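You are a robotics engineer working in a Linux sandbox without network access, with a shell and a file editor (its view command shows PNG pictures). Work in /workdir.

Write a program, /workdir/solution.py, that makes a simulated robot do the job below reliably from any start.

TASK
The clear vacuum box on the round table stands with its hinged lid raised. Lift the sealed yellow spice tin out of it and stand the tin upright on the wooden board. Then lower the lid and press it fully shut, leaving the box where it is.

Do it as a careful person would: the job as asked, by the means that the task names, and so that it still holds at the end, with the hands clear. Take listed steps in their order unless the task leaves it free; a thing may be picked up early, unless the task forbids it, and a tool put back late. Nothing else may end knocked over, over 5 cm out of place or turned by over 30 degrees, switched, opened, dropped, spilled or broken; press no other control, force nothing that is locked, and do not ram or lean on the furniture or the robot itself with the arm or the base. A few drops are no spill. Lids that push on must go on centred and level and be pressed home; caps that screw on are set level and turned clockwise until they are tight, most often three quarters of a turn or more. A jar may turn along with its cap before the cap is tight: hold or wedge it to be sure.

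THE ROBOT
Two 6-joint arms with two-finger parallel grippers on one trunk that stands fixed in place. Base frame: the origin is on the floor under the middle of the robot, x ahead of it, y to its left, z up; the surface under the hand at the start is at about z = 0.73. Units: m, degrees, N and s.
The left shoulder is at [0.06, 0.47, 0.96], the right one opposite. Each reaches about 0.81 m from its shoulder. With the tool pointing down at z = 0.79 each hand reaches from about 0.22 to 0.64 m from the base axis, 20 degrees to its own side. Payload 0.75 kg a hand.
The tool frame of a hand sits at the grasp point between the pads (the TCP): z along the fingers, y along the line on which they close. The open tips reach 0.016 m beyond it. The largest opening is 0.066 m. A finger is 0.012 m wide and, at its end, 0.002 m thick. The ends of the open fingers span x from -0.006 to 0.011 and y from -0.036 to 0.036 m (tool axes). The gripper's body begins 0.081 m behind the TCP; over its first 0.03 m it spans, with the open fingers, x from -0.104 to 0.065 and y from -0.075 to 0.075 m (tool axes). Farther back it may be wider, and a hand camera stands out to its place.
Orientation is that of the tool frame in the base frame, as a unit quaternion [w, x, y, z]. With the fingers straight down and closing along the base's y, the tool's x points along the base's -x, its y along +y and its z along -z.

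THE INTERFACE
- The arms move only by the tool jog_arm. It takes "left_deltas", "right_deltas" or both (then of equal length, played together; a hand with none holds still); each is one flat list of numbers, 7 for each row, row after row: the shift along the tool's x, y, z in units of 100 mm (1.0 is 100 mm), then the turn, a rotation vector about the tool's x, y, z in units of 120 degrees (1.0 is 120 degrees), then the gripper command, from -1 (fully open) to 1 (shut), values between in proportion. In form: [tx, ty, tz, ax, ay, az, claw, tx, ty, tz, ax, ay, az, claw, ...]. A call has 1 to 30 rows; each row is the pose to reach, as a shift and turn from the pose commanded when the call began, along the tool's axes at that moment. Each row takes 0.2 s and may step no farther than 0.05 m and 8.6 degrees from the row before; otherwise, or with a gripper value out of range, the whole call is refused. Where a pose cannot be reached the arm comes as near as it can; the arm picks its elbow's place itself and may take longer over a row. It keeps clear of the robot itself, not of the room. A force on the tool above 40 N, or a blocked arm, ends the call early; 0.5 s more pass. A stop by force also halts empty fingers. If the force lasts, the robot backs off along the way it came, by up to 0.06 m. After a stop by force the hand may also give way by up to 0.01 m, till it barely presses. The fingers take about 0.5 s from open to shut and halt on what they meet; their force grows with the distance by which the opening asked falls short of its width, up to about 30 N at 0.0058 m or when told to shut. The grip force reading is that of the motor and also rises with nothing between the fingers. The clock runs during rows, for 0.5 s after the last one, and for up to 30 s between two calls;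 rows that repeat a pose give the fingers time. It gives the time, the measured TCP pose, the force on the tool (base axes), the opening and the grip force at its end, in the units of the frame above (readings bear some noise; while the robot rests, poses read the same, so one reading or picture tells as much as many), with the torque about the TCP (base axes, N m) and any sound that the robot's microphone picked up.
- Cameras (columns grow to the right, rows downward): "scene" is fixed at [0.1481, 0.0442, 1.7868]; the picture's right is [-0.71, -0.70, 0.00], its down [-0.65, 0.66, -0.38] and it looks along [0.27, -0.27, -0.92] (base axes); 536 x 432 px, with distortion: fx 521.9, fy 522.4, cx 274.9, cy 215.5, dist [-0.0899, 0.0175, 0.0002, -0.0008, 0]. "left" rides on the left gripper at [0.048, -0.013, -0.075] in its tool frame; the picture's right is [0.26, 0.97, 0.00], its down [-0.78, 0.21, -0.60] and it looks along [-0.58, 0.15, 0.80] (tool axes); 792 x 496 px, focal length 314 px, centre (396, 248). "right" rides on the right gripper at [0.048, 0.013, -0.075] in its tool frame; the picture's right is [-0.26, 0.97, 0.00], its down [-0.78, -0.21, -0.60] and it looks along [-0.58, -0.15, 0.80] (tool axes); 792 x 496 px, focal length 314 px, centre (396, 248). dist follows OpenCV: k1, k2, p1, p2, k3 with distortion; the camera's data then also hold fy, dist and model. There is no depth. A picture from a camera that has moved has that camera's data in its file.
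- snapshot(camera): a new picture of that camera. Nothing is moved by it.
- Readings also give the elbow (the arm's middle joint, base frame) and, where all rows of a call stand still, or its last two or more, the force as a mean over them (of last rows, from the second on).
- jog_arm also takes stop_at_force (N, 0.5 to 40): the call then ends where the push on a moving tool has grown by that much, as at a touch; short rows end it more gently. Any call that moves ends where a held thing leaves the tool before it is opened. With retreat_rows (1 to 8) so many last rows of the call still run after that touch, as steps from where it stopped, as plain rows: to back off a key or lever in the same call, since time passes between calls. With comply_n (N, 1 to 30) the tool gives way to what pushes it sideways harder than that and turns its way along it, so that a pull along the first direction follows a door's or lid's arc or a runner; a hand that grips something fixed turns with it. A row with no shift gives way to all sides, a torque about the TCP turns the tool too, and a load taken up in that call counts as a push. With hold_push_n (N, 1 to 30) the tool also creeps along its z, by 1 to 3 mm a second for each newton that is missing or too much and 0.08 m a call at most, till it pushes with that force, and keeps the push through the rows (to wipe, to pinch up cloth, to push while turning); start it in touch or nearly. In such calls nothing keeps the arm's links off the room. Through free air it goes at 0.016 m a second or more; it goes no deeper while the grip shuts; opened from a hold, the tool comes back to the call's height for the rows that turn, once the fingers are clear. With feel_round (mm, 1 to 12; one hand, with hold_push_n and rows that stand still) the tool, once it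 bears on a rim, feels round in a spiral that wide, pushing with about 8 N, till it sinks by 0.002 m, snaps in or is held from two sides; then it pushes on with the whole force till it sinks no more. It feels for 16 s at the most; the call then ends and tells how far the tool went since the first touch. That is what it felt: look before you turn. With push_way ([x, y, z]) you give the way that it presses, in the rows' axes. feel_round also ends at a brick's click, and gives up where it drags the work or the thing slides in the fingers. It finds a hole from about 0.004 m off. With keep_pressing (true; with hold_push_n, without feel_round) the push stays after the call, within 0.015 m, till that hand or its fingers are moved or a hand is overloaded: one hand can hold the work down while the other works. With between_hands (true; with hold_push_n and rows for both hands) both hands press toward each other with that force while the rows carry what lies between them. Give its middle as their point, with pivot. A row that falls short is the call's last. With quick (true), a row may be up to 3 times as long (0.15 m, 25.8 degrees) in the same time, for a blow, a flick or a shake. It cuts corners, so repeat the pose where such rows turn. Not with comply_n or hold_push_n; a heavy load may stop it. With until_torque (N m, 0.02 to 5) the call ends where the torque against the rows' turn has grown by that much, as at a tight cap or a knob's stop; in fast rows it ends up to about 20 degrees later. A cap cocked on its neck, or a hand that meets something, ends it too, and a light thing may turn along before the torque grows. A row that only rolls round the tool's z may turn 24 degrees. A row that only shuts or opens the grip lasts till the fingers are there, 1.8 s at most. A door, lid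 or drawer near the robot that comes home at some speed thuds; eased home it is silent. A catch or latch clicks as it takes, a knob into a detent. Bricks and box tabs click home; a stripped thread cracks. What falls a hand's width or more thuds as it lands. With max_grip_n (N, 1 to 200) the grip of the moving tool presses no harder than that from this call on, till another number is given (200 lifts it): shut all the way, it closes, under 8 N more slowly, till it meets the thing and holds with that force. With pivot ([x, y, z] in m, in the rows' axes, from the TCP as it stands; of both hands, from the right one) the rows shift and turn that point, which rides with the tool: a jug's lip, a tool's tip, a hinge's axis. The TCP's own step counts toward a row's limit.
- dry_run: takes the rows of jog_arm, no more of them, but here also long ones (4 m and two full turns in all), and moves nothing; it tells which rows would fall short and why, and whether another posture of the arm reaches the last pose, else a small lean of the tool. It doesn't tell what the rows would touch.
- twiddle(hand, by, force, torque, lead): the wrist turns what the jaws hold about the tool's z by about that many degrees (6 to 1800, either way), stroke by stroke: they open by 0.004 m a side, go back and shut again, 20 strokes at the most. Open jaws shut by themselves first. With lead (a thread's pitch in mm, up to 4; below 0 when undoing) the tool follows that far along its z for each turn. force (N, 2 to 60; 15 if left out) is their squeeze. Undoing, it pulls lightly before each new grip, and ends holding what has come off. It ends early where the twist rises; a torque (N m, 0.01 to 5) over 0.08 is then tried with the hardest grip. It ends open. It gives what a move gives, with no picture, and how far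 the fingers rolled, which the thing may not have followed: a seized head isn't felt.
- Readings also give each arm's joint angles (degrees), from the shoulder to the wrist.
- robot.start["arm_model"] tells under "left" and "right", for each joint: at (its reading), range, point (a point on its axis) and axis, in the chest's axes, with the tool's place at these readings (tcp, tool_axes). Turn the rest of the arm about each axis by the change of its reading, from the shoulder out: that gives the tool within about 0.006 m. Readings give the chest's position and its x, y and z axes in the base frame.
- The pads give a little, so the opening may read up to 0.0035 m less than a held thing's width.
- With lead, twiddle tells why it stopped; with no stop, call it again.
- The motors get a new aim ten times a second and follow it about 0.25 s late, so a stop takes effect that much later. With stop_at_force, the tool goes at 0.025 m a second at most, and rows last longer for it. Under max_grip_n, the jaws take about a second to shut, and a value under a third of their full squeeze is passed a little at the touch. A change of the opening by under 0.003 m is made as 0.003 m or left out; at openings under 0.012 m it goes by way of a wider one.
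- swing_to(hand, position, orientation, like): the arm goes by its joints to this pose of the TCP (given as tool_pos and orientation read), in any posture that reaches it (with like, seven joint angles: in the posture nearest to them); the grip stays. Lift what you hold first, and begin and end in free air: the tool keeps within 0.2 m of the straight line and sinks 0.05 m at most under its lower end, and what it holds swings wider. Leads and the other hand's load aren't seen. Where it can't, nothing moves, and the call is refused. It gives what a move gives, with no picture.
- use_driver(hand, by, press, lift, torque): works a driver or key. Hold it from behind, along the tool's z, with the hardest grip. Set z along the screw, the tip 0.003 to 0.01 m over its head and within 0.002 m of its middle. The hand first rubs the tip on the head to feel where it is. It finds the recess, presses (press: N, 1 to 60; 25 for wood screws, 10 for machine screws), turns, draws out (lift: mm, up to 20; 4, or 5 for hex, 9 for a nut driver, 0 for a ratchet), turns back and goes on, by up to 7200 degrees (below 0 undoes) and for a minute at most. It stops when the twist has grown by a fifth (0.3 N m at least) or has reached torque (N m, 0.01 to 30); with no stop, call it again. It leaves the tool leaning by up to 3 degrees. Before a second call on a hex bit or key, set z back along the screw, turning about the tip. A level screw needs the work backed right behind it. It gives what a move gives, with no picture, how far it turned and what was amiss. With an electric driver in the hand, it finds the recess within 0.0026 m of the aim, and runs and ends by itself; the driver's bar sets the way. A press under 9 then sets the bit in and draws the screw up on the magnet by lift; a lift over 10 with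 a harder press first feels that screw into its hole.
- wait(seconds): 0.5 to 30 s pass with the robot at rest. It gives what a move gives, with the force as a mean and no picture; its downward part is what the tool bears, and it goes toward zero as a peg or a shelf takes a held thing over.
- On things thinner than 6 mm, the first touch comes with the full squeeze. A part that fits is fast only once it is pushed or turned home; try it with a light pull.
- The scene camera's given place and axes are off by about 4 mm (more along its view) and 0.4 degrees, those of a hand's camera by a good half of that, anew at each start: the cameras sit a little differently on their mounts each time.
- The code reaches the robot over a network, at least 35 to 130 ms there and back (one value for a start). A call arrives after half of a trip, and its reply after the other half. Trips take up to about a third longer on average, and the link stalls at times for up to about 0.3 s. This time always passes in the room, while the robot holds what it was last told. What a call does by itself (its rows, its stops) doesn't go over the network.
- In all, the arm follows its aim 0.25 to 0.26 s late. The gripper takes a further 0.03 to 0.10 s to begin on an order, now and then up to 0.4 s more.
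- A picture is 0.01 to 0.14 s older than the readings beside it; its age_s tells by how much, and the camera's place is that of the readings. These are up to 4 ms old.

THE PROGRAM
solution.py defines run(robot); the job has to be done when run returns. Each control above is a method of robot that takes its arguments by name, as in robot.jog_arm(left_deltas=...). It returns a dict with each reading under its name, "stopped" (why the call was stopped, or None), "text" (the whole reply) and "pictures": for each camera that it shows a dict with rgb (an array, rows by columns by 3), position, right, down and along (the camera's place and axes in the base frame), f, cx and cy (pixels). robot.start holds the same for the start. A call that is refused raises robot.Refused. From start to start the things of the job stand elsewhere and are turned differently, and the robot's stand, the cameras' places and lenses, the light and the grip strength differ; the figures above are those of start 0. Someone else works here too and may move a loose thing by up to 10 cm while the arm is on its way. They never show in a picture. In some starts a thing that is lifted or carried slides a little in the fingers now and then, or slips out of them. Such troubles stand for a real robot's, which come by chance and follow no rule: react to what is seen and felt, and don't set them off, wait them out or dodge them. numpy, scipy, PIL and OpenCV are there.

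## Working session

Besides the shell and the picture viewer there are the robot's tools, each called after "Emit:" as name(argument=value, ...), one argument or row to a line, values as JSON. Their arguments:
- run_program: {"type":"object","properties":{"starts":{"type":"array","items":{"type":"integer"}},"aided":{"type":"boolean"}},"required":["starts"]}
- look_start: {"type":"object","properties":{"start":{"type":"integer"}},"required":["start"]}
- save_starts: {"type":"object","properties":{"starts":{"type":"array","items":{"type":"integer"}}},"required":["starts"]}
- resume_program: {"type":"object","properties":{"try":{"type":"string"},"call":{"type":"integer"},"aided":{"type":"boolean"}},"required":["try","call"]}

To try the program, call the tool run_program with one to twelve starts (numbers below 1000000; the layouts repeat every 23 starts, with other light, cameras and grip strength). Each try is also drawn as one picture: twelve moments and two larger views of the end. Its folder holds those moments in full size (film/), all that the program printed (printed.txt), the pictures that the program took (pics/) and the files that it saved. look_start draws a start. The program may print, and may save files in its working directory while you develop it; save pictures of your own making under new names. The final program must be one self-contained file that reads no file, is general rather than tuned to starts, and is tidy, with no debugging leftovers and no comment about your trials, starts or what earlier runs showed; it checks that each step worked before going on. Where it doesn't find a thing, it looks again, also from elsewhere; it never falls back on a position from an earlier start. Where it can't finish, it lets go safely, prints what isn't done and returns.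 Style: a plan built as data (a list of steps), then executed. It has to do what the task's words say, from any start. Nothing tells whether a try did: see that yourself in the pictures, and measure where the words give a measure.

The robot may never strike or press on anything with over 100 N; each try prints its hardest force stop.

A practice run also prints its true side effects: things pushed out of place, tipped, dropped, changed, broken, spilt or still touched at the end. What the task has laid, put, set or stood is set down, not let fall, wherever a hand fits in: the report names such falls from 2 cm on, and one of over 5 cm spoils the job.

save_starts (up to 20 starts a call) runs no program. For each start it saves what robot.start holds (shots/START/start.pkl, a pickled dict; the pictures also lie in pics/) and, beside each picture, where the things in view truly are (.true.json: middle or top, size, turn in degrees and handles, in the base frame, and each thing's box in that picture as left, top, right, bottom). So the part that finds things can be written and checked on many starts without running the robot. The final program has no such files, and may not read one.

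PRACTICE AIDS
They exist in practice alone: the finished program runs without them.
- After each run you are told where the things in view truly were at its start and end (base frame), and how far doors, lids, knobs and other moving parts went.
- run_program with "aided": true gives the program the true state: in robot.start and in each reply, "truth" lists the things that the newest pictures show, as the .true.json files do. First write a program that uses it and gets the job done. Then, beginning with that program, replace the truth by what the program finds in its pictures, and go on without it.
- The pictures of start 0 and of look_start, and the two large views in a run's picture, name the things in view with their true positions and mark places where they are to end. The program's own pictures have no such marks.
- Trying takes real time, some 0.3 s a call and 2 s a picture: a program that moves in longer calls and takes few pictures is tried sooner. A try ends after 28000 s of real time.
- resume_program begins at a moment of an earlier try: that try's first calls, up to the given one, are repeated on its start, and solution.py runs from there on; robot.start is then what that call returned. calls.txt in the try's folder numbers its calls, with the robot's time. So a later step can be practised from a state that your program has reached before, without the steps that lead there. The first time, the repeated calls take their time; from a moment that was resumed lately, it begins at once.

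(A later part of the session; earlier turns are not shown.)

```bash
cd /workdir && cat src/a*.py src/b*.py
```

```text
"""Take the spice tin out of the vacuum box, stand it on the board, and press the lid shut.

Lengths are in metres, angles in degrees and forces in newtons, in the robot's base frame.
"""
import re
from copy import copy
from dataclasses import dataclass, replace
from functools import cache, cached_property
from itertools import product

import cv2
import numpy as np
from scipy.optimize import least_squares
from scipy.spatial.transform import Rotation

HANDS = ("left", "right")
UP = np.array([0.0, 0.0, 1.0])
TABLE_Z = 0.73


class Trouble(Exception):
    """A step went wrong; the message says how."""


class Stopped(Trouble):
    """The robot ended a move early."""


# ---------------------------------------------------------------- geometry

def turn(axis, degrees):
    """Rotation matrix, or a stack of them, about the axis 'x', 'y' or 'z'."""
    angle = np.radians(np.asarray(degrees, float))
    i, j, k = {"x": (1, 2, 0), "y": (2, 0, 1), "z": (0, 1, 2)}[axis]
    matrix = np.zeros(angle.shape + (3, 3))
    matrix[..., k, k] = 1
    matrix[..., i, i] = matrix[..., j, j] = np.cos(angle)
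    matrix[..., j, i], matrix[..., i, j] = np.sin(angle), -np.sin(angle)
    return matrix


def rotation_vector(matrix):
    return Rotation.from_matrix(matrix).as_rotvec(degrees=True)


def rotation_matrix(vector):
    return Rotation.from_rotvec(vector, degrees=True).as_matrix()


def transposed(matrices):
    return np.swapaxes(matrices, -1, -2)


def norm(vectors):
    return np.linalg.norm(vectors, axis=-1)


def ramp(values, low, high):
    return np.clip((values - low) / (high - low), 0, 1)


def swing(first, second):
    """The least rotation that takes one direction into the other."""
    return Rotation.align_vectors([second], [first])[0].as_matrix()


def tool_axes(heading, tilt, roll=0.0, lean=0.0):
    """Fingers pointing down, tilted towards the heading; without roll and lean, they close level."""
    return turn("z", heading) @ turn("x", lean) @ turn("y", 180 - np.asarray(tilt, float)) @ turn("z", roll)


@dataclass
class Block:
    """A cuboid that spans low..high in the frame given by origin and axes."""
    origin: np.ndarray
    axes: np.ndarray
    low: tuple
    high: tuple

    def corners(self):
        return self.origin + np.array(list(product(*zip(self.low, self.high)))) @ self.axes.T

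    def distance(self, points):
        middle, half = np.add(self.high, self.low) / 2 + self.origin @ self.axes, np.subtract(self.high, self.low) / 2
        beyond = np.abs(self.axes.T @ points.reshape(-1, 3).T - middle[:, None]) - half[:, None]
        distances = np.linalg.norm(np.maximum(beyond, 0), axis=0) + np.minimum(beyond.max(0), 0)
        return distances.reshape(points.shape[:-1])


# ---------------------------------------------------------------- the things of the job

@dataclass
class Box:
    """The vacuum box. Its x runs from its middle to the hinge, its y along the hinge."""
    foot: np.ndarray
    heading: float
    lid_angle: float = 90.0

    FLOOR, HALF_INSIDE = 0.006, np.array([0.063, 0.08])

    @property
    def axes(self):
        return turn("z", self.heading)

    def lid_frame(self):
        """Origin on the hinge, -x towards the tab, z out of the lid's outer face."""
        return self.foot + self.axes @ [0.075, 0, 0.092], self.axes @ turn("y", self.lid_angle)

    def parts(self):
        body, lid = (self.foot, self.axes), self.lid_frame()
        return {
            "tub": Block(*body, (-0.068, -0.085, 0), (0.068, 0.085, 0.076)),
            "base": Block(*body, (-0.075, -0.09, 0), (0.075, 0.09, 0.006)),
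            "gauge": Block(*body, (-0.07, -0.14, 0.001), (-0.05, -0.085, 0.07)),
            "lid": Block(*lid, (-0.1485, -0.088, -0.0145), (-0.003, 0.088, -0.0005)),
            "tab": Block(*lid, (-0.174, -0.02, -0.011), (-0.1485, 0.02, -0.003)),
            "pump": Block(*lid, (-0.083, 0.022, 0), (-0.047, 0.058, 0.054)),
            "key": Block(*lid, (-0.113, -0.058, 0), (-0.097, -0.042, 0.007)),
        }

    def bulk(self):
        """The parts that make up the box's outline."""
        return [part for name, part in self.parts().items() if name not in ("pump", "key")]

    def solids(self):
        """The parts as a hand meets them, with the tub hollow."""
        parts = self.parts()
        tub = parts.pop("tub")
        for axis, side in product((0, 1), (0, 1)):
            low, high = list(tub.low), list(tub.high)
            if side:
                low[axis] = self.HALF_INSIDE[axis]
            else:
                high[axis] = -self.HALF_INSIDE[axis]
            parts[f"wall{axis}{side}"] = replace(tub, low=tuple(low), high=tuple(high))
        return parts

    def holds(self, point):
        local = (point - self.foot) @ self.axes
        return abs(local[0]) < 0.075 and abs(local[1]) < 0.09


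@dataclass
class Board:
    foot: np.ndarray
    heading: float

    HALF_LENGTH, HALF_WIDTH, HEIGHT = 0.09, 0.05, 0.012

    def block(self):
        return Block(self.foot, turn("z", self.heading), (-self.HALF_LENGTH, -self.HALF_WIDTH, 0),
                     (self.HALF_LENGTH, self.HALF_WIDTH, self.HEIGHT))

    def bulk(self):
        return [self.block()]

    def inset(self, points):
        """How far the points lie inside the board's outline."""
        local = np.abs((points - self.foot) @ turn("z", self.heading))
        return np.minimum(self.HALF_LENGTH - local[..., 0], self.HALF_WIDTH - local[..., 1])


@dataclass(eq=False)
class Tin:
    """The spice tin; the z of its axes runs from its foot to its cap."""
    middle: np.ndarray
    axes: np.ndarray

    RADIUS, HEIGHT, CAP = 0.026, 0.07, 0.012

    @classmethod
    def resting(cls, spot, heading=0.0, tilt=0.0):
        """The tin on a level surface over that spot, its cap tilted towards the heading."""
        tin = cls(spot, turn("z", heading) @ turn("y", tilt))
        return replace(tin, middle=spot + tin.extent(UP) * UP)

    @property
    def axis(self):
        return self.axes[:, 2]

    @property
    def tilt(self):
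        return np.degrees(np.arccos(np.clip(self.axis[2], -1, 1)))

    def extent(self, directions):
        """How far the tin reaches from its middle in a direction, or in each column of a matrix."""
        along = np.minimum(np.abs(self.axis @ directions), 1)
        return self.HEIGHT / 2 * along + self.RADIUS * np.sqrt(1 - along ** 2)

    def points(self, angle, height, radius=RADIUS):
        """Points at these angles (radians) round the axis and heights over the middle."""
        angle, height, radius = np.broadcast_arrays(angle, height, radius)
        return self.middle + np.stack([radius * np.cos(angle), radius * np.sin(angle), height], -1) @ self.axes.T

    def rims(self, inset=0.0):
        """Points round both ends, that far inside the tin."""
        ends = (self.HEIGHT / 2 - inset) * np.array([[-1], [1]])
        return self.points(np.arange(10) * np.pi / 5, ends, self.RADIUS - inset).reshape(-1, 3)

    def block(self):
        half = np.array([self.RADIUS, self.RADIUS, self.HEIGHT / 2])
        return Block(self.middle, self.axes, tuple(-half), tuple(half))


TABLE = Block(np.zeros(3), np.eye(3), (-2, -2, 0), (2, 2, TABLE_Z))
UNSEEN = Block(np.zeros(3), np.eye(3), (0.25, -1, 0), (1, 1, TABLE_Z + 0.29))   # where things may stand
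PLATFORM = Block(np.zeros(3), np.eye(3), (-0.25, -0.6, 0.78), (0.182, 0.6, 0.835))


# ---------------------------------------------------------------- the arm's shape

def gaps(points, radii, blocks):
    """Least distance of each set of spheres from each of the blocks."""
    return np.stack([(block.distance(points) - radii).min(-1) for block in blocks], -1)


def hand_spheres(opening):
    """Spheres (x, y, z, radius in the tool frame) that fill the hand, from the fingertips backwards."""
    finger = [(0.001, 0.007, 0.001, 0.014, 0.002), (0.0, 0.008, 0.003, 0.007, 0.003),
              (-0.001, 0.009, 0.005, -0.001, 0.004), (-0.005, 0.011, 0.008, -0.011, 0.005),
              (-0.009, 0.012, 0.011, -0.024, 0.008), (-0.016, 0.016, 0.015, -0.044, 0.012),
              (-0.009, 0.009, 0.017, -0.063, 0.013)]
    one_side = [(x, opening / 2 + y, z, radius) for *both_x, y, z, radius in finger for x in both_x] + [
        (0.009, 0.063, -0.085, 0.015), (-0.009, 0.063, -0.085, 0.015), (0.009, 0.025, -0.085, 0.015),
        (-0.009, 0.025, -0.085, 0.015), (0.052, 0.013, -0.078, 0.012), (0.030, 0.013, -0.083, 0.008),
        (-0.097, 0.013, -0.105, 0.011), (-0.105, 0.013, -0.116, 0.011), (-0.073, 0.012, -0.122, 0.014)]
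    spheres = [(x, side * y, z, radius) for x, y, z, radius in one_side for side in (1, -1)]
    return np.array(spheres + [(-0.012, 0, -0.115, 0.032), (0, 0, -0.16, 0.042), (0, 0, -0.2, 0.042)])


class Linkage:
    """Kinematics of one arm. Joints: waist, shoulder, elbow, forearm roll, wrist bend, wrist roll.

    The hand truly lies by `shift` and `twist` off the pose that the joints' readings give.
    """
    UPPER, FORE, HAND, ELBOW_OFFSET = 0.30594, 0.3, 0.2, 11.31
    LOW = np.array([-110, -70, 30, -160, 10, -169])
    HIGH = np.array([110, 67, 150, 160, 121, 169])

    def __init__(self, model, chest):
        self.shoulder = np.add(model["point"][1], chest)
        self.side = model["axis"][0][2]
        self.shift, self.twist = np.zeros(3), np.eye(3)

    def from_reading(self, angles):
        return np.delete(angles, 2) * [self.side, 1, 1, self.side, 1, self.side]

    def chain(self, joints):
        """Elbow, wrist, TCP and tool axes, as the robot reckons them."""
        q = np.moveaxis(joints, -1, 0)
        waist = turn("z", q[0])
        elbow = self.shoulder + self.UPPER * (waist @ turn("y", q[1] + self.ELBOW_OFFSET))[..., 2]
        forearm = waist @ turn("y", q[1] + q[2])
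        wrist = elbow + self.FORE * forearm[..., 2]
        axes = forearm @ turn("z", q[3]) @ turn("y", q[4]) @ turn("z", q[5])
        return elbow, wrist, wrist + self.HAND * axes[..., 2], axes

    def pose(self, joints):
        position, axes = self.chain(joints)[2:]
        return position + self.shift, self.twist @ axes

    def joints(self, position, axes):
        """Elbow-up joint angles; a pose out of reach gives a straight elbow, which slack() rejects."""
        axes = self.twist.T @ axes
        wrist = position - self.shift - self.HAND * axes[..., 2] - self.shoulder
        span = norm(wrist)

        def angle(a, b, opposite):
            return np.degrees(np.arccos(np.clip((a * a + b * b - opposite ** 2) / (2 * a * b), -1, 1)))

        waist = np.degrees(np.arctan2(wrist[..., 1], wrist[..., 0]))
        upper = np.degrees(np.arccos(wrist[..., 2] / span)) - angle(span, self.UPPER, self.FORE)
        bend = 180 - angle(self.UPPER, self.FORE, span)
        m = transposed(turn("z", waist) @ turn("y", upper + bend)) @ axes
        wrist_angles = np.degrees([np.arctan2(m[..., 1, 2], m[..., 0, 2]),
                                   np.arccos(np.clip(m[..., 2, 2], -1, 1)),
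                                   np.arctan2(m[..., 2, 1], -m[..., 2, 0])])
        return np.stack([waist, upper - self.ELBOW_OFFSET, bend + self.ELBOW_OFFSET, *wrist_angles], -1)

    def slack(self, joints):
        """Degrees left to the nearest end of the joints' comfortable ranges."""
        return np.minimum(joints - self.LOW, self.HIGH - joints).min(-1)

    def gaps(self, joints, spheres, blocks):
        """Least distance of the given spheres on the hand, and of the forearm, from each of the blocks."""
        elbow, wrist, position, axes = self.chain(joints)
        points = position[..., None, :] + self.shift + spheres[:, :3] @ transposed(self.twist @ axes)
        along = np.array([[0.2], [0.4], [0.7], [1.0]])
        forearm = wrist[..., None, :] + along * (elbow - wrist)[..., None, :]
        return gaps(np.concatenate([points, forearm], -2), np.r_[spheres[:, 3], 0.05, 0.045, 0.04, 0.04], blocks)

    def clearance(self, joints, spheres, blocks):
        return self.gaps(joints, spheres, blocks).min(-1)


# ---------------------------------------------------------------- moving an arm

OPEN, SHUT = -1.0, 1.0
FULL_OPENING = 0.066


class Arm(Linkage):
    """One arm. It keeps track of the commanded joints and leads them by the joints' sag and friction."""
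    PARKED = np.array([-35.0, -28, 100, 0, 105, 0])

    def __init__(self, robot, hand):
        super().__init__(robot.start["arm_model"][hand], robot.start["chest position"])
        self.robot, self.hand = robot, hand
        self.parked = self.PARKED * [self.side, 1, 1, 1, 1, 1]
        self.grip = OPEN
        self.way_out = None     # the shift that takes the hand out of a tight place
        self.shunned = []       # postures in which something went wrong
        self.heard_click = False
        self.take_readings(robot.start)
        self.aim = self.now
        self.trim = np.zeros(6)
        self.mount_error, self.mount_rating = np.zeros(3), 0.8

    def take_readings(self, reply):
        self.reply = reply
        self.now = self.from_reading(reply[f"{self.hand}_joint angles"])
        self.position = self.shift + reply[f"{self.hand}_tool_pos"]
        self.axes = self.twist @ Rotation.from_quat(np.roll(reply[f"{self.hand}_orientation"], -1)).as_matrix()
        self.force = np.array(reply[f"{self.hand}_ft_force"])
        self.opening = reply[f"{self.hand}_opening"]
        self.heard_click |= bool(re.search(r"^heard:.*click", reply["text"], re.MULTILINE))

    def correct(self, motion):
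        """Take in that the hand truly lies by this motion off where it was believed to be."""
        self.shift = self.shift + motion.point(self.position) - self.position
        self.twist = motion.axes @ self.twist
        self.take_readings(self.reply)

    def forget_shift(self):
        self.shift = np.zeros(3)
        self.take_readings(self.reply)

    def give(self, joints):
        """Degrees by which a joint's command must lead it: against gravity, and against friction."""
        upper = np.sin(np.radians(joints[1] + self.ELBOW_OFFSET))
        fore = np.sin(np.radians(joints[1] + joints[2]))
        sag = np.array([0, -1.02 * upper - 0.95 * fore, -0.3 * fore, 0, -0.1, 0])
        friction = np.array([0.15, abs(0.24 + 0.52 * upper + 0.66 * fore), 0.47 * fore, 0.2, 0.2, 0.2])
        return sag + self.trim, friction

    def anchor(self):
        """Command the present pose outright, so that the command that rows start from is known."""
        self.trim = np.zeros(6)
        self.aim = self.now + self.give(self.now)[0]
        position, axes = self.chain(self.aim)[2:]
        try:
            self.take_readings(self.robot.swing_to(
                hand=self.hand, position=position.tolist(),
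                orientation=np.roll(Rotation.from_matrix(axes).as_quat(), 1).tolist(),
                like=self.reply[f"{self.hand}_joint angles"]))
        except self.robot.Refused as refusal:
            print(f"The {self.hand} arm could not be anchored: {refusal}")

    def send(self, aims):
        """Command the joint angles as rows."""
        rows, last = [], self.aim
        for aim in aims:
            count = int(np.ceil(self.stride(last, aim, 0.04, 7.0))) or 1
            rows += list(np.linspace(last, aim, count + 1)[1:])
            last = aim
        for first in range(0, len(rows), 30):
            chunk = np.array(rows[first:first + 30])
            start, start_axes = self.chain(self.aim)[2:]
            positions, axes = self.chain(chunk)[2:]
            deltas = np.c_[(positions - start) @ start_axes / 0.1, rotation_vector(start_axes.T @ axes) / 120,
                           np.full(len(chunk), self.grip)]
            self.take_readings(self.robot.jog_arm(**{f"{self.hand}_deltas": deltas.ravel().tolist()}))
            self.aim = chunk[-1]
            if self.reply["stopped"]:
                reason = self.reply["stopped"]
                if "force" in reason:
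                    self.shunned.append(self.now)
                self.anchor()
                raise Stopped(reason)

    def stride(self, first, second, length, angle):
        """The way between two postures, counted in steps of that length or angle."""
        (p, a), (q, b) = self.pose(first), self.pose(second)
        return max(norm(q - p) / length, norm(rotation_vector(a.T @ b)) / angle, np.abs(second - first).max() / angle)

    def follow(self, postures, step=0.025, free=True):
        """Go through closely spaced postures, at up to that step a row, easing in and out."""
        postures = np.vstack([self.now, postures])
        way = np.r_[0, np.cumsum([self.stride(a, b, step, 240 * step) for a, b in zip(postures, postures[1:])])]
        time = np.linspace(0, 1, int(1.25 * way[-1]) + 2)
        eased = way[-1] * (time + time * time * (3 - 2 * time)) / 2
        postures = np.array([np.interp(eased, way, joint) for joint in postures.T]).T
        aims = []
        for before, posture in zip(postures, postures[1:]):
            sag, friction = self.give(posture)
            sense = np.tanh((posture - before) / 0.06)
            aims.append(posture + sag + sense * friction)
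        self.send(aims)
        if free:
            self.trim += np.clip(0.7 * (postures[-1] - self.now) * np.abs(sense), -0.6, 0.6)

    def line(self, position, axes):
        """Postures along the straight line from here to that pose."""
        share = np.linspace(0, 1, 13)[1:, None]
        twist = rotation_vector(self.axes.T @ axes)
        postures = self.joints(self.position + share * (position - self.position),
                               self.axes @ rotation_matrix(share * twist))
        if self.slack(postures).min() < -5:
            raise Trouble(f"the {self.hand} arm cannot reach {position.round(3)}")
        return postures

    def glide(self, position, axes, within=1.0):
        """Move in a straight line through free air, and correct till the TCP reads within that distance."""
        for _ in range(4):
            self.follow(self.line(position, axes), 0.012)
            if norm(self.position - position) < within:
                break

    def press(self, position, axes):
        """Head for a pose that may lie beyond a touch."""
        posture = self.line(position, axes)[-1]
        sag, friction = self.give(posture)
        self.send([posture + sag + np.tanh((posture - self.now) / 0.06) * friction] * 2)

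    def creep(self, position, axes, way, step):
        """Go to a pose in short steps; returns whether something held the hand back along that way."""
        for point in np.linspace(self.position, position, int(norm(position - self.position) / step) + 2)[1:]:
            self.press(point, axes)
            if (point - self.position) @ way > 0.005:
                self.relax()
                return True
        return False

    def withdraw(self):
        way_out, self.way_out = self.way_out, None
        if way_out is not None:
            self.glide(self.position + way_out, self.axes)

    def relax(self):
        """Stop pushing, whichever way the arm was last driven."""
        self.send([self.now + self.give(self.now)[0]])

    def set_grip(self, grip):
        self.grip = grip
        self.send([self.aim] * 4)

    def open(self, opening=FULL_OPENING):
        grip = SHUT + (OPEN - SHUT) * opening / FULL_OPENING
        if grip != self.grip:
            self.set_grip(grip)
```

```bash
cd /workdir && cat src/c*.py
```

```text
# ---------------------------------------------------------------- pictures

# Colours are taken as logarithms of ratios, which do not depend on how bright the light is.
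CLOTH = np.array([0.38, 0.25])              # the table cloth's red over green, and green over blue, roughly
PALE = (-1, 1, 0)                           # weights on red, green and blue that mark the box,
WARM = (0, 3, -2)                           # the board,
COOL = (-1.3, 0, 0.6)                       # and the fingers
NUDGE = 0.001                               # a second point this far along an edge gives the edge's direction


@dataclass
class Motion:
    """A turn about a pivot, then a shift."""
    pivot: np.ndarray
    axes: np.ndarray
    shift: np.ndarray

    @classmethod
    def of(cls, pivot, amounts):
        """From a rotation vector and a shift, six numbers in all."""
        return cls(pivot, rotation_matrix(amounts[:3]), amounts[3:])

    @property
    def amounts(self):
        return np.r_[rotation_vector(self.axes), self.shift]

    def point(self, points):
        return (points - self.pivot) @ self.axes.T + self.pivot + self.shift

    def inverse(self):
        return Motion(self.pivot + self.shift, self.axes.T, -self.shift)


class View:
    """A picture and its camera. Outlines are arrays of (point, point just beyond) pairs."""

    def __init__(self, picture):
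        self.position = np.array(picture["position"])
        self.axes = np.array([picture["right"], picture["down"], picture["along"]]).T
        self.focal = np.array([picture["f"], picture.get("fy", picture["f"])])
        self.centre = np.array([picture["cx"], picture["cy"]])
        self.distortion = np.array(picture.get("dist", np.zeros(5)), float)
        self.log = np.log(picture["rgb"].astype(np.float32) + 8)
        self.open = np.ones(self.log.shape[:2], np.float32)     # 0 where the view is blocked
        self.shades, self.fields = {}, {}

    def move(self, motion):
        self.position, self.axes = motion.point(self.position), motion.axes @ self.axes

    def project(self, points):
        local = (points - self.position) @ self.axes
        depth = np.maximum(local[..., 2], 0.005)
        x, y = local[..., 0] / depth, local[..., 1] / depth
        k1, k2, p1, p2, k3 = self.distortion
        r2 = np.minimum(x * x + y * y, 2)
        gain = 1 + r2 * (k1 + r2 * (k2 + r2 * k3))
        return np.stack([x * gain + 2 * p1 * x * y + p2 * (r2 + 2 * x * x),
                         y * gain + 2 * p2 * x * y + p1 * (r2 + 2 * y * y)], -1) * self.focal + self.centre

    def pixels(self, point, length):
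        """How many pixels that length covers at the point."""
        return length * self.focal[0] / max((point - self.position) @ self.axes[:, 2], 0.02)

    @staticmethod
    def sample(image, pixels):
        flat = pixels.reshape(-1, pixels.shape[-2], 2).astype(np.float32)
        return cv2.remap(image, flat, None, cv2.INTER_LINEAR).reshape(pixels.shape[:-1] + image.shape[2:])

    def flatten(self, image, height, cell=0.005):
        """The image laid out on a level plane in front of the robot, and the points of that plane."""
        x, y = np.meshgrid(np.arange(0.1, 0.8, cell), np.arange(-0.6, 0.6, cell))
        points = np.stack([x, y, np.full_like(x, height)], -1)
        return self.sample(image, self.project(points)), points

    def cover(self, points, margin):
        """Mark what lies behind the hull of these points as hidden."""
        hull = cv2.convexHull(self.project(points).round().astype(np.int32))
        cv2.fillConvexPoly(self.open, hull, 0)
        cv2.polylines(self.open, [hull], True, 0, 2 * margin + 1)

    def without(self, tin):
        """The same view with the tin hidden."""
        view = copy(self)
        view.open = self.open.copy()
        view.cover(tin.rims(), int(self.pixels(tin.middle, 0.006)))
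        return view

    def shade(self, weights, blur):
        """The picture's colours mixed with these weights; with None, all three."""
        if (weights, blur) not in self.shades:
            image = self.log if weights is None else self.log @ np.float32(weights)
            self.shades[weights, blur] = cv2.GaussianBlur(image, (0, 0), blur)
        return self.shades[weights, blur]

    @cached_property
    def tints(self):
        """By how much each pixel is redder, warmer and lighter than the table cloth."""
        red, green, blue = np.moveaxis(self.shade(None, 1.2), -1, 0)
        image = np.dstack([red - green, green - blue, green])
        flat, points = self.flatten(np.dstack([image, self.open]), TABLE_Z)
        near = norm(points[..., :2] - [0.45, -0.1]) < 0.3
        cloth = flat[near & (flat[..., 3] > 0.99) & (norm(flat[..., :2] - CLOTH) < 0.16), :3]
        usual = np.median(cloth, 0) if len(cloth) > 50 else np.r_[CLOTH, np.median(green)]
        return np.moveaxis(image - np.float32(usual), -1, 0)

    @cached_property
    def yellow(self):
        red, warm, _ = self.tints
        return ramp(warm - np.clip(0.33 + 1.1 * red, 0.05, 0.42), 0, 0.15) * ramp(red, -0.45, -0.37)

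    @cached_property
    def wood(self):
        red, warm, _ = self.tints
        return ramp(warm, 0, 0.1) * ramp(red, -0.2, -0.1)

    def edges(self, weights, blur, contrast):
        """The way the shade rises at each pixel; with None for weights, the doubled angle of any edge."""
        key = weights, blur, contrast
        if key not in self.fields:
            dx, dy = (cv2.Sobel(self.shade(weights, blur), cv2.CV_32F, *order) * (2.5 * blur / 8)
                      for order in ((1, 0), (0, 1)))
            if weights is None:
                field = np.dstack([(dx * dx - dy * dy).mean(2), 2 * (dx * dy).mean(2)])
                field = cv2.GaussianBlur(field, (0, 0), blur)
                self.fields[key] = field / (norm(field)[..., None] + contrast ** 2)
            else:
                self.fields[key] = np.dstack([dx, dy]) / np.sqrt(dx * dx + dy * dy + contrast ** 2)[..., None]
        return self.fields[key]

    def trace(self, outline):
        """An outline's pixels and its unit normals there, pointing inwards."""
        pixels = self.project(outline)
        along = pixels[..., 1, :] - pixels[..., 0, :]
        along /= norm(along)[..., None] + 1e-9
        return pixels[..., 0, :], np.stack([along[..., 1], -along[..., 0]], -1)

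    def rate(self, outlines, weights, blur, contrast=0.08):
        """How well each outline follows edges in the picture, up to 1.

        With colour weights, that shade must be higher inside; with None, any edge counts.
        """
        pixels, normals = self.trace(outlines)
        field, seen = self.sample(self.edges(weights, blur, contrast), pixels), self.sample(self.open, pixels)
        x, y = normals[..., 0], normals[..., 1]
        if weights is None:
            match = field[..., 0] * (x * x - y * y) + field[..., 1] * 2 * x * y
        else:
            match = (field[..., 0] * x + field[..., 1] * y) ** 3
        return (match * seen).sum(-1) / np.maximum(seen.sum(-1), 0.5 * seen.shape[-1])

    def fit(self, outline, weights, pivot, doubt, spans, start=(0,) * 6):
        """The rigid motion about the pivot that lays the outline on the edges within each span of pixels.

        `doubt` gives the expected size of the three turns and three shifts; 0 holds one fixed.
        """
        x = np.array(start, float)
        for span in spans:
            image = self.shade(weights, max(0.8, round(span / 6, 1)))
            pixels, normals = self.trace(Motion.of(pivot, x * doubt).point(outline))
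            offsets = np.linspace(-span, span, 41)
            probes = pixels[:, None] + offsets[:, None] * normals[:, None]
            rise = np.gradient(self.sample(image, probes), axis=1)
            rise = norm(rise) if weights is None else np.maximum(rise, 0)
            rise = rise * (1 - 0.5 * (offsets / span) ** 2)
            peak = rise.argmax(1)
            strength = rise.max(1) * (self.sample(self.open, probes).min(1) > 0.99) * (peak % 40 > 0)
            if np.count_nonzero(strength) < 12:
                break
            trust = np.sqrt(np.minimum(strength / np.median(strength[strength > 0]), 1))
            found = probes[np.arange(len(peak)), peak]

            def misses(x):
                miss = ((self.project(Motion.of(pivot, x * doubt).point(outline[:, 0])) - found) * normals).sum(-1)
                return np.r_[trust * np.arcsinh(miss / (0.2 * span)) * 0.7, x]

            x = least_squares(misses, x, loss="soft_l1", max_nfev=12).x
        return Motion.of(pivot, x * doubt)

    def blobs(self, image, height, size, count):
        """Spots on the table over which the image has, at that height, its strongest patches of that size."""
        flat, points = self.flatten(image * self.open, TABLE_Z + height)
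        sigma = size / 0.005 / 3
        response = cv2.GaussianBlur(flat, (0, 0), sigma) - 0.7 * cv2.GaussianBlur(flat, (0, 0), 2.5 * sigma)
        peaks = (response == cv2.dilate(response, np.ones((int(2 * sigma) + 1,) * 2))) & (response > 0.02)
        return points[peaks][np.argsort(-response[peaks])[:count]] - height * UP


def edge(first, second, spacing):
    """Outline of a straight edge."""
    length = norm(second - first)
    count = max(int(length / spacing), 1)
    points = first + ((np.arange(count) + 0.5) / count)[:, None] * (second - first)
    return np.stack([points, points + (second - first) * NUDGE / length], 1)


def shifts(reach, step):
    """Level shifts on a grid."""
    ticks = np.arange(-reach, reach + step / 2, step)
    return np.array([(x, y, 0) for x in ticks for y in ticks])


def best(rated, count=None):
    """Of tuples that begin with a rating, the best one, or a list of so many."""
    ranked = sorted(rated, key=lambda entry: -entry[0])
    return ranked[:count] if count else (ranked or [(0, None)])[0]


# ---------------------------------------------------------------- the cameras

# In the tool frame: the hull of a finger from its pad outwards, and the open tips as the left camera sees them.
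FINGER_HULL = np.array([(0.01, 0, 0.017), (-0.001, -0.001, 0.017), (0.022, 0.026, -0.04), (0.028, 0, -0.045),
                        (-0.017, 0, -0.045), (-0.017, 0.028, -0.045), (-0.02, 0.005, -0.075), (0.015, 0.03, -0.065)])
FINGER_EDGES = np.array([
    [(0.0139, -0.0469, -0.01), (0.0092, -0.0331, 0.016), (0, -0.0325, 0.016), (-0.0054, -0.0335, -0.018)],
    [(-0.0091, 0.0335, -0.0151), (-0.0007, 0.0328, 0.016), (0.0084, 0.0336, 0.016), (0.0122, 0.0464, -0.007)]])


def scene_view(robot, arms):
    """A new view of the scene camera, with the arms and their platform hidden."""
    view = View(robot.snapshot(camera="scene")["pictures"]["scene"])
    view.cover(PLATFORM.corners(), 3)
    cube = np.array(list(product((-1, 1), repeat=3))) * 0.85
    for arm in arms:
        elbow, wrist, position, axes = arm.chain(arm.now)
        for ends in ((arm.shoulder, elbow), (elbow, wrist), (wrist, position - 0.1 * axes[:, 2])):
            view.cover((np.array(ends)[:, None] + 0.04 * cube).reshape(-1, 3), 2)
        for *centre, radius in hand_spheres(arm.opening):
            view.cover(position + axes @ centre + (radius + 0.012) * cube, 2)
    return view


def finger_outline(arm):
    """The edges that the hand's camera sees at the tips of the open fingers."""
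    chains = arm.position + (FINGER_EDGES * [1, -arm.side, 1]) @ arm.axes.T
    outline = np.concatenate([edge(a, b, 0.0012) for chain in chains for a, b in zip(chain, chain[1:])])
    return outline if arm.side > 0 else outline[:, ::-1]


def hand_view(arm):
    """A new view of the hand's camera, set right on its mount by the fingertips, with those hidden."""
    arm.take_readings(arm.robot.wait(seconds=0.5))
    view = View(arm.robot.snapshot(camera=arm.hand)["pictures"][arm.hand])
    view.move(Motion(arm.position - arm.shift, arm.twist, arm.shift))
    if arm.opening > FULL_OPENING - 0.001:
        outline = finger_outline(arm)
        error = view.fit(outline, COOL, view.position, (0.2, 0.2, 0.2, 0.003, 0.003, 0.003), (16, 10, 5, 3))
        rating = view.rate(error.point(outline), COOL, 1.5)
        if rating > arm.mount_rating:
            arm.mount_error, arm.mount_rating = (error.point(arm.position) - arm.position) @ arm.axes, rating
    view.position = view.position - arm.axes @ arm.mount_error
    for side in (1, -1):
        finger = (FINGER_HULL + [0, arm.opening / 2, 0]) * [1, side, 1]
        view.cover(arm.position + finger @ arm.axes.T, 4)
    return view


# ---------------------------------------------------------------- finding the box and the board

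POSE_DOUBT = np.array([3, 3, 3, 0.009, 0.009, 0.005])   # how far a hand may be turned and shifted against the box


def silhouette(view, thing, spacing, rounding=0.002):
    """Outline of the box or the board, as the camera sees it."""
    cores = [replace(part, low=np.add(part.low, rounding), high=np.subtract(part.high, rounding)).corners()
             for part in thing.bulk()]
    rings = [core[cv2.convexHull(view.project(core).astype(np.float32), clockwise=True, returnPoints=False)[:, 0]]
             for core in cores]
    pieces = []
    for ring in (ring for ring in rings if len(ring) > 2):
        outline = np.concatenate([edge(a, b, spacing) for a, b in zip(ring, np.roll(ring, -1, 0))])
        outward = np.cross(outline[:, 0] - view.position, outline[:, 1] - outline[:, 0])
        outline += (rounding * outward / norm(outward)[:, None])[:, None]
        free = (outline[:, 0] - view.position) @ view.axes[:, 2] > 0.04
        for other in rings:
            if other is not ring:
                polygon = view.project(other).astype(np.float32)
                near = -view.pixels(outline[0, 0], 2 * rounding)
                free &= [cv2.pointPolygonTest(polygon, pixel, True) < near for pixel in view.project(outline[:, 0])]
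        pieces.append(outline[free])
    return np.concatenate(pieces)


def match(view, guesses, weights, count):
    """Slide the guesses over the table and fit so many of the best closely; returns those, each with its rating."""
    grid, rough, fine = shifts(0.072, 0.012), [], []
    for thing in guesses:
        blur = round(view.pixels(thing.foot, 0.006), 1)
        ratings = view.rate(silhouette(view, thing, 0.02) + grid[:, None, None], weights, blur)
        rough.append((ratings.max(), replace(thing, foot=thing.foot + grid[ratings.argmax()]), blur))
    for _, thing, blur in best(rough, count):
        for span in (3.3 * blur, 1.3 * blur):
            motion = view.fit(silhouette(view, thing, 0.008), weights, thing.foot, (0, 0, 10, 0.02, 0.02, 0),
                              (span, 0.7 * span))
            thing = replace(thing, foot=motion.point(thing.foot), heading=thing.heading + motion.amounts[2])
        fine.append((view.rate(silhouette(view, thing, 0.008), weights, blur / 2), thing))
    return fine


def find_box(view, lid_angle):
    """The box, anywhere on the table, and its rating; other lid angles are tried only if this one fits poorly."""
    red, _, light = view.tints
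    spots = view.blobs(ramp(-red, 0, 0.3) * (light > -0.05), 0.08, 0.18, 3)

    def with_lid_at(angle):
        return best(match(view, [Box(*guess, angle) for guess in product(spots, range(-180, 180, 12))], PALE, 5))

    rating, box = with_lid_at(lid_angle)
    return best([(rating + 0.05, box), *map(with_lid_at, range(0, 91, 15) if rating < 0.66 else ())])


def rate_board(view, board):
    """How much the view shows of the board's edges, and of its wood with no wood round it."""
    points = board.foot + Board.HEIGHT * UP + shifts(0.12, 0.006)
    inset, pixels = board.inset(points), view.project(points)
    wood, seen = view.sample(view.wood, pixels), view.sample(view.open, pixels)
    inside, around = (wood[zone] @ seen[zone] / (seen[zone].sum() + 10)
                      for zone in (inset > 0.004, abs(inset + 0.02) < 0.01))
    edges = view.rate(silhouette(view, board, 0.008), WARM, round(view.pixels(board.foot, 0.004), 1))
    return edges * (inside - 0.5 * around) * np.sqrt(seen[inset > 0].mean())


def find_board(view):
    """The board, anywhere on the table, and its rating."""
    spots = view.blobs(view.wood * ramp(view.tints[1], -0.1, 0.2), Board.HEIGHT, 0.12, 4)
    guesses = [Board(*guess) for guess in product(spots, range(-90, 90, 9))]
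    return best((rate_board(view, board), board) for _, board in match(view, guesses, WARM, 12))


def register(view, box, pivot, doubt):
    """How well the box fits the view, and the motion of the camera that this takes."""
    def rate(outlines, blur):
        return (view.rate(outlines, PALE, blur) + view.rate(outlines, None, blur)) / 2

    draws = np.random.default_rng(0).normal(size=(5000, 6))
    turns, moves = rotation_matrix((draws * doubt)[:, :3]), (draws * doubt)[:, None, None, 3:]
    outlines = (silhouette(view, box, 0.008) - pivot) @ transposed(turns)[:, None] + pivot + moves
    rough = rate(outlines, 4) - 0.003 * norm(draws) ** 2
    outline, fine = silhouette(view, box, 0.003), []
    for draw in draws[np.argsort(-rough)[:6]]:
        motion = view.fit(outline, PALE, pivot, doubt, (14, 10, 7, 4), draw)
        fine.append((rate(motion.point(outline), 2) - 0.002 * norm(motion.amounts / doubt) ** 2, motion.inverse()))
    return best(fine)


def read_lid(view, box, pivot):
    """The lid's angle; other angles than the expected one are tried only if that fits poorly."""
    def rated(angles):
        return [(register(view, replace(box, lid_angle=angle), pivot, POSE_DOUBT)[0], angle) for angle in angles]

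    ratings = rated([box.lid_angle])
    if ratings[0][0] < 0.72:
        ratings += rated(range(0, 91, 15))
        ratings += rated(np.clip(best(ratings)[1] + np.array([-5, 5]), 0, 90))
    return best(ratings)[1]


# ---------------------------------------------------------------- finding the tin

# How the tin can come to rest other than standing: heading, tilt, and how much more evidence that needs.
FALLEN = [(0, 180, 0.1)] + [(heading, tilt, odds) for tilt, odds in ((90, 0.03), (55, 0.12), (125, 0.12))
                            for heading in range(0, 360, 15)]
SUPPORT_Z = TABLE_Z + 0.006     # within a few millimetres of the table, the tub's floor and the board


def tin_outline(view, tin, spacing):
    """The rims and flanks of the tin that the camera sees."""
    half = tin.HEIGHT / 2
    x, y, level = (view.position - tin.middle) @ tin.axes
    front, shoulder = np.arctan2(y, x), np.arccos(min(tin.RADIUS / np.hypot(x, y), 1))
    slant = np.sin(shoulder) * np.hypot(x, y) / norm([x, y, level]) + 0.01
    pieces = [edge(*tin.points(front + side, [-half, half]), spacing / slant) for side in (shoulder, -shoulder)]
    for height, whole in ((half, level > half), (-half, level < -half), (half - tin.CAP, False)):
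        arc, density = (np.pi, 1) if whole else (shoulder, min(3 * slant, 1))
        angles = front + np.arange(-arc, arc, spacing / tin.RADIUS / density)
        pieces.append(tin.points(angles[:, None] + [0, NUDGE / tin.RADIUS], height))
    return np.concatenate(pieces)


def tin_paint(view, tin):
    """Visible points on the tin, their shares of its picture, and their paint: 1 yellow, 0 label, -1 cap."""
    angle, height = np.meshgrid(np.arange(14) * np.pi / 7, np.arange(-0.03, 0.035, 0.01))
    points, normals = tin.points(angle, height), tin.points(angle, 0, 1) - tin.middle
    paint = np.broadcast_to(np.array([1, 0, 0, 0, 1, 1, -1])[:, None], angle.shape)
    for end in (1, -1):
        points = np.r_[points, tin.points(angle[:2], end * tin.HEIGHT / 2, [[0.012], [0.021]])]
        normals = np.r_[normals, np.broadcast_to(0.65 * end * tin.axis, (2, 14, 3))]
        paint = np.r_[paint, np.full((2, 14), -end)]
    sight = view.position - points
    shares = (normals * sight).sum(-1) / norm(sight) / 30
    return points[shares > 0], shares[shares > 0], paint[shares > 0]


def slide_tin(view, tin, grid, spacing, softness):
    """Rating and tin at the shift of the grid where its edges and its paint fit the view best."""
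    blur = max(round(view.pixels(tin.middle, softness), 1), 0.8)
    ratings = view.rate(tin_outline(view, tin, spacing) + grid[:, None, None], None, blur, 0.03)
    points, shares, paint = tin_paint(view, tin)
    pixels = view.project(points + grid[:, None])
    fits = view.sample(view.yellow, pixels) * np.where(paint < 0, -1, 1) - 0.25 * (paint > 0)
    ratings += (view.sample(view.open, pixels) * fits) @ shares
    return ratings.max(), replace(tin, middle=tin.middle + grid[ratings.argmax()])


def follow_tin(view, tin, reach):
    """The tin, within that reach of where it was and turned little, and its rating."""
    grid = np.concatenate([shifts(reach, 0.002) + height * UP for height in (-0.008, -0.004, 0, 0.004, 0.008)])
    _, tin = slide_tin(view, tin, grid, 0.007, 0.0011)
    unit, turns = max(view.pixels(tin.middle, 0.0011), 0.8), 3 if tin.tilt < 1 else 8
    for spans in ((5 * unit, 4 * unit), (3 * unit, 1.5 * unit + 1)):
        motion = view.fit(tin_outline(view, tin, 0.002), None, tin.middle, (turns,) * 3 + (0.004,) * 3, spans)
        tin = Tin(motion.point(tin.middle), motion.axes @ tin.axes)
    rating, _ = slide_tin(view, tin, np.zeros((1, 3)), 0.003, 0.00055)
    return rating, tin if tin.tilt > 8 else Tin(tin.middle + 0.025 * (tin.axis - UP), np.eye(3))


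def find_tin(view, spot, reach):
    """The tin, standing or fallen within reach of that spot, and its rating."""
    def guess(heading, tilt, odds):
        tin = Tin.resting(np.r_[spot[:2], SUPPORT_Z], heading, tilt)
        rating, tin = slide_tin(view, tin, shifts(reach, 0.005 if tilt % 180 else 0.0025), 0.007, 0.0014)
        return rating - odds, tin, odds

    options = []
    for _, tin, odds in [guess(0, 0, 0), *best([guess(*attitude) for attitude in FALLEN], 4)]:
        rating, tin = follow_tin(view, tin, 0.006)
        options.append((rating - odds, tin))
    return best(options)


def search_tin(view, box, last):
    """The tin, in the tub, at its last place or wherever there is yellow; nearer to that place it rates higher."""
    patches = view.blobs(view.yellow * ramp(view.tints[1], 0.3, 0.5), 0.03, 0.05, 3)
    finds = [find_tin(view, box.foot, 0.06)] + [find_tin(view, spot, 0.04) for spot in (last, *patches)]
    return best((rating + np.interp(norm((tin.middle - last)[:2]), (0.02, 0.04, 0.15, 0.75), (0.1, 0, 0, -0.3)), tin)
                for rating, tin in finds)
```

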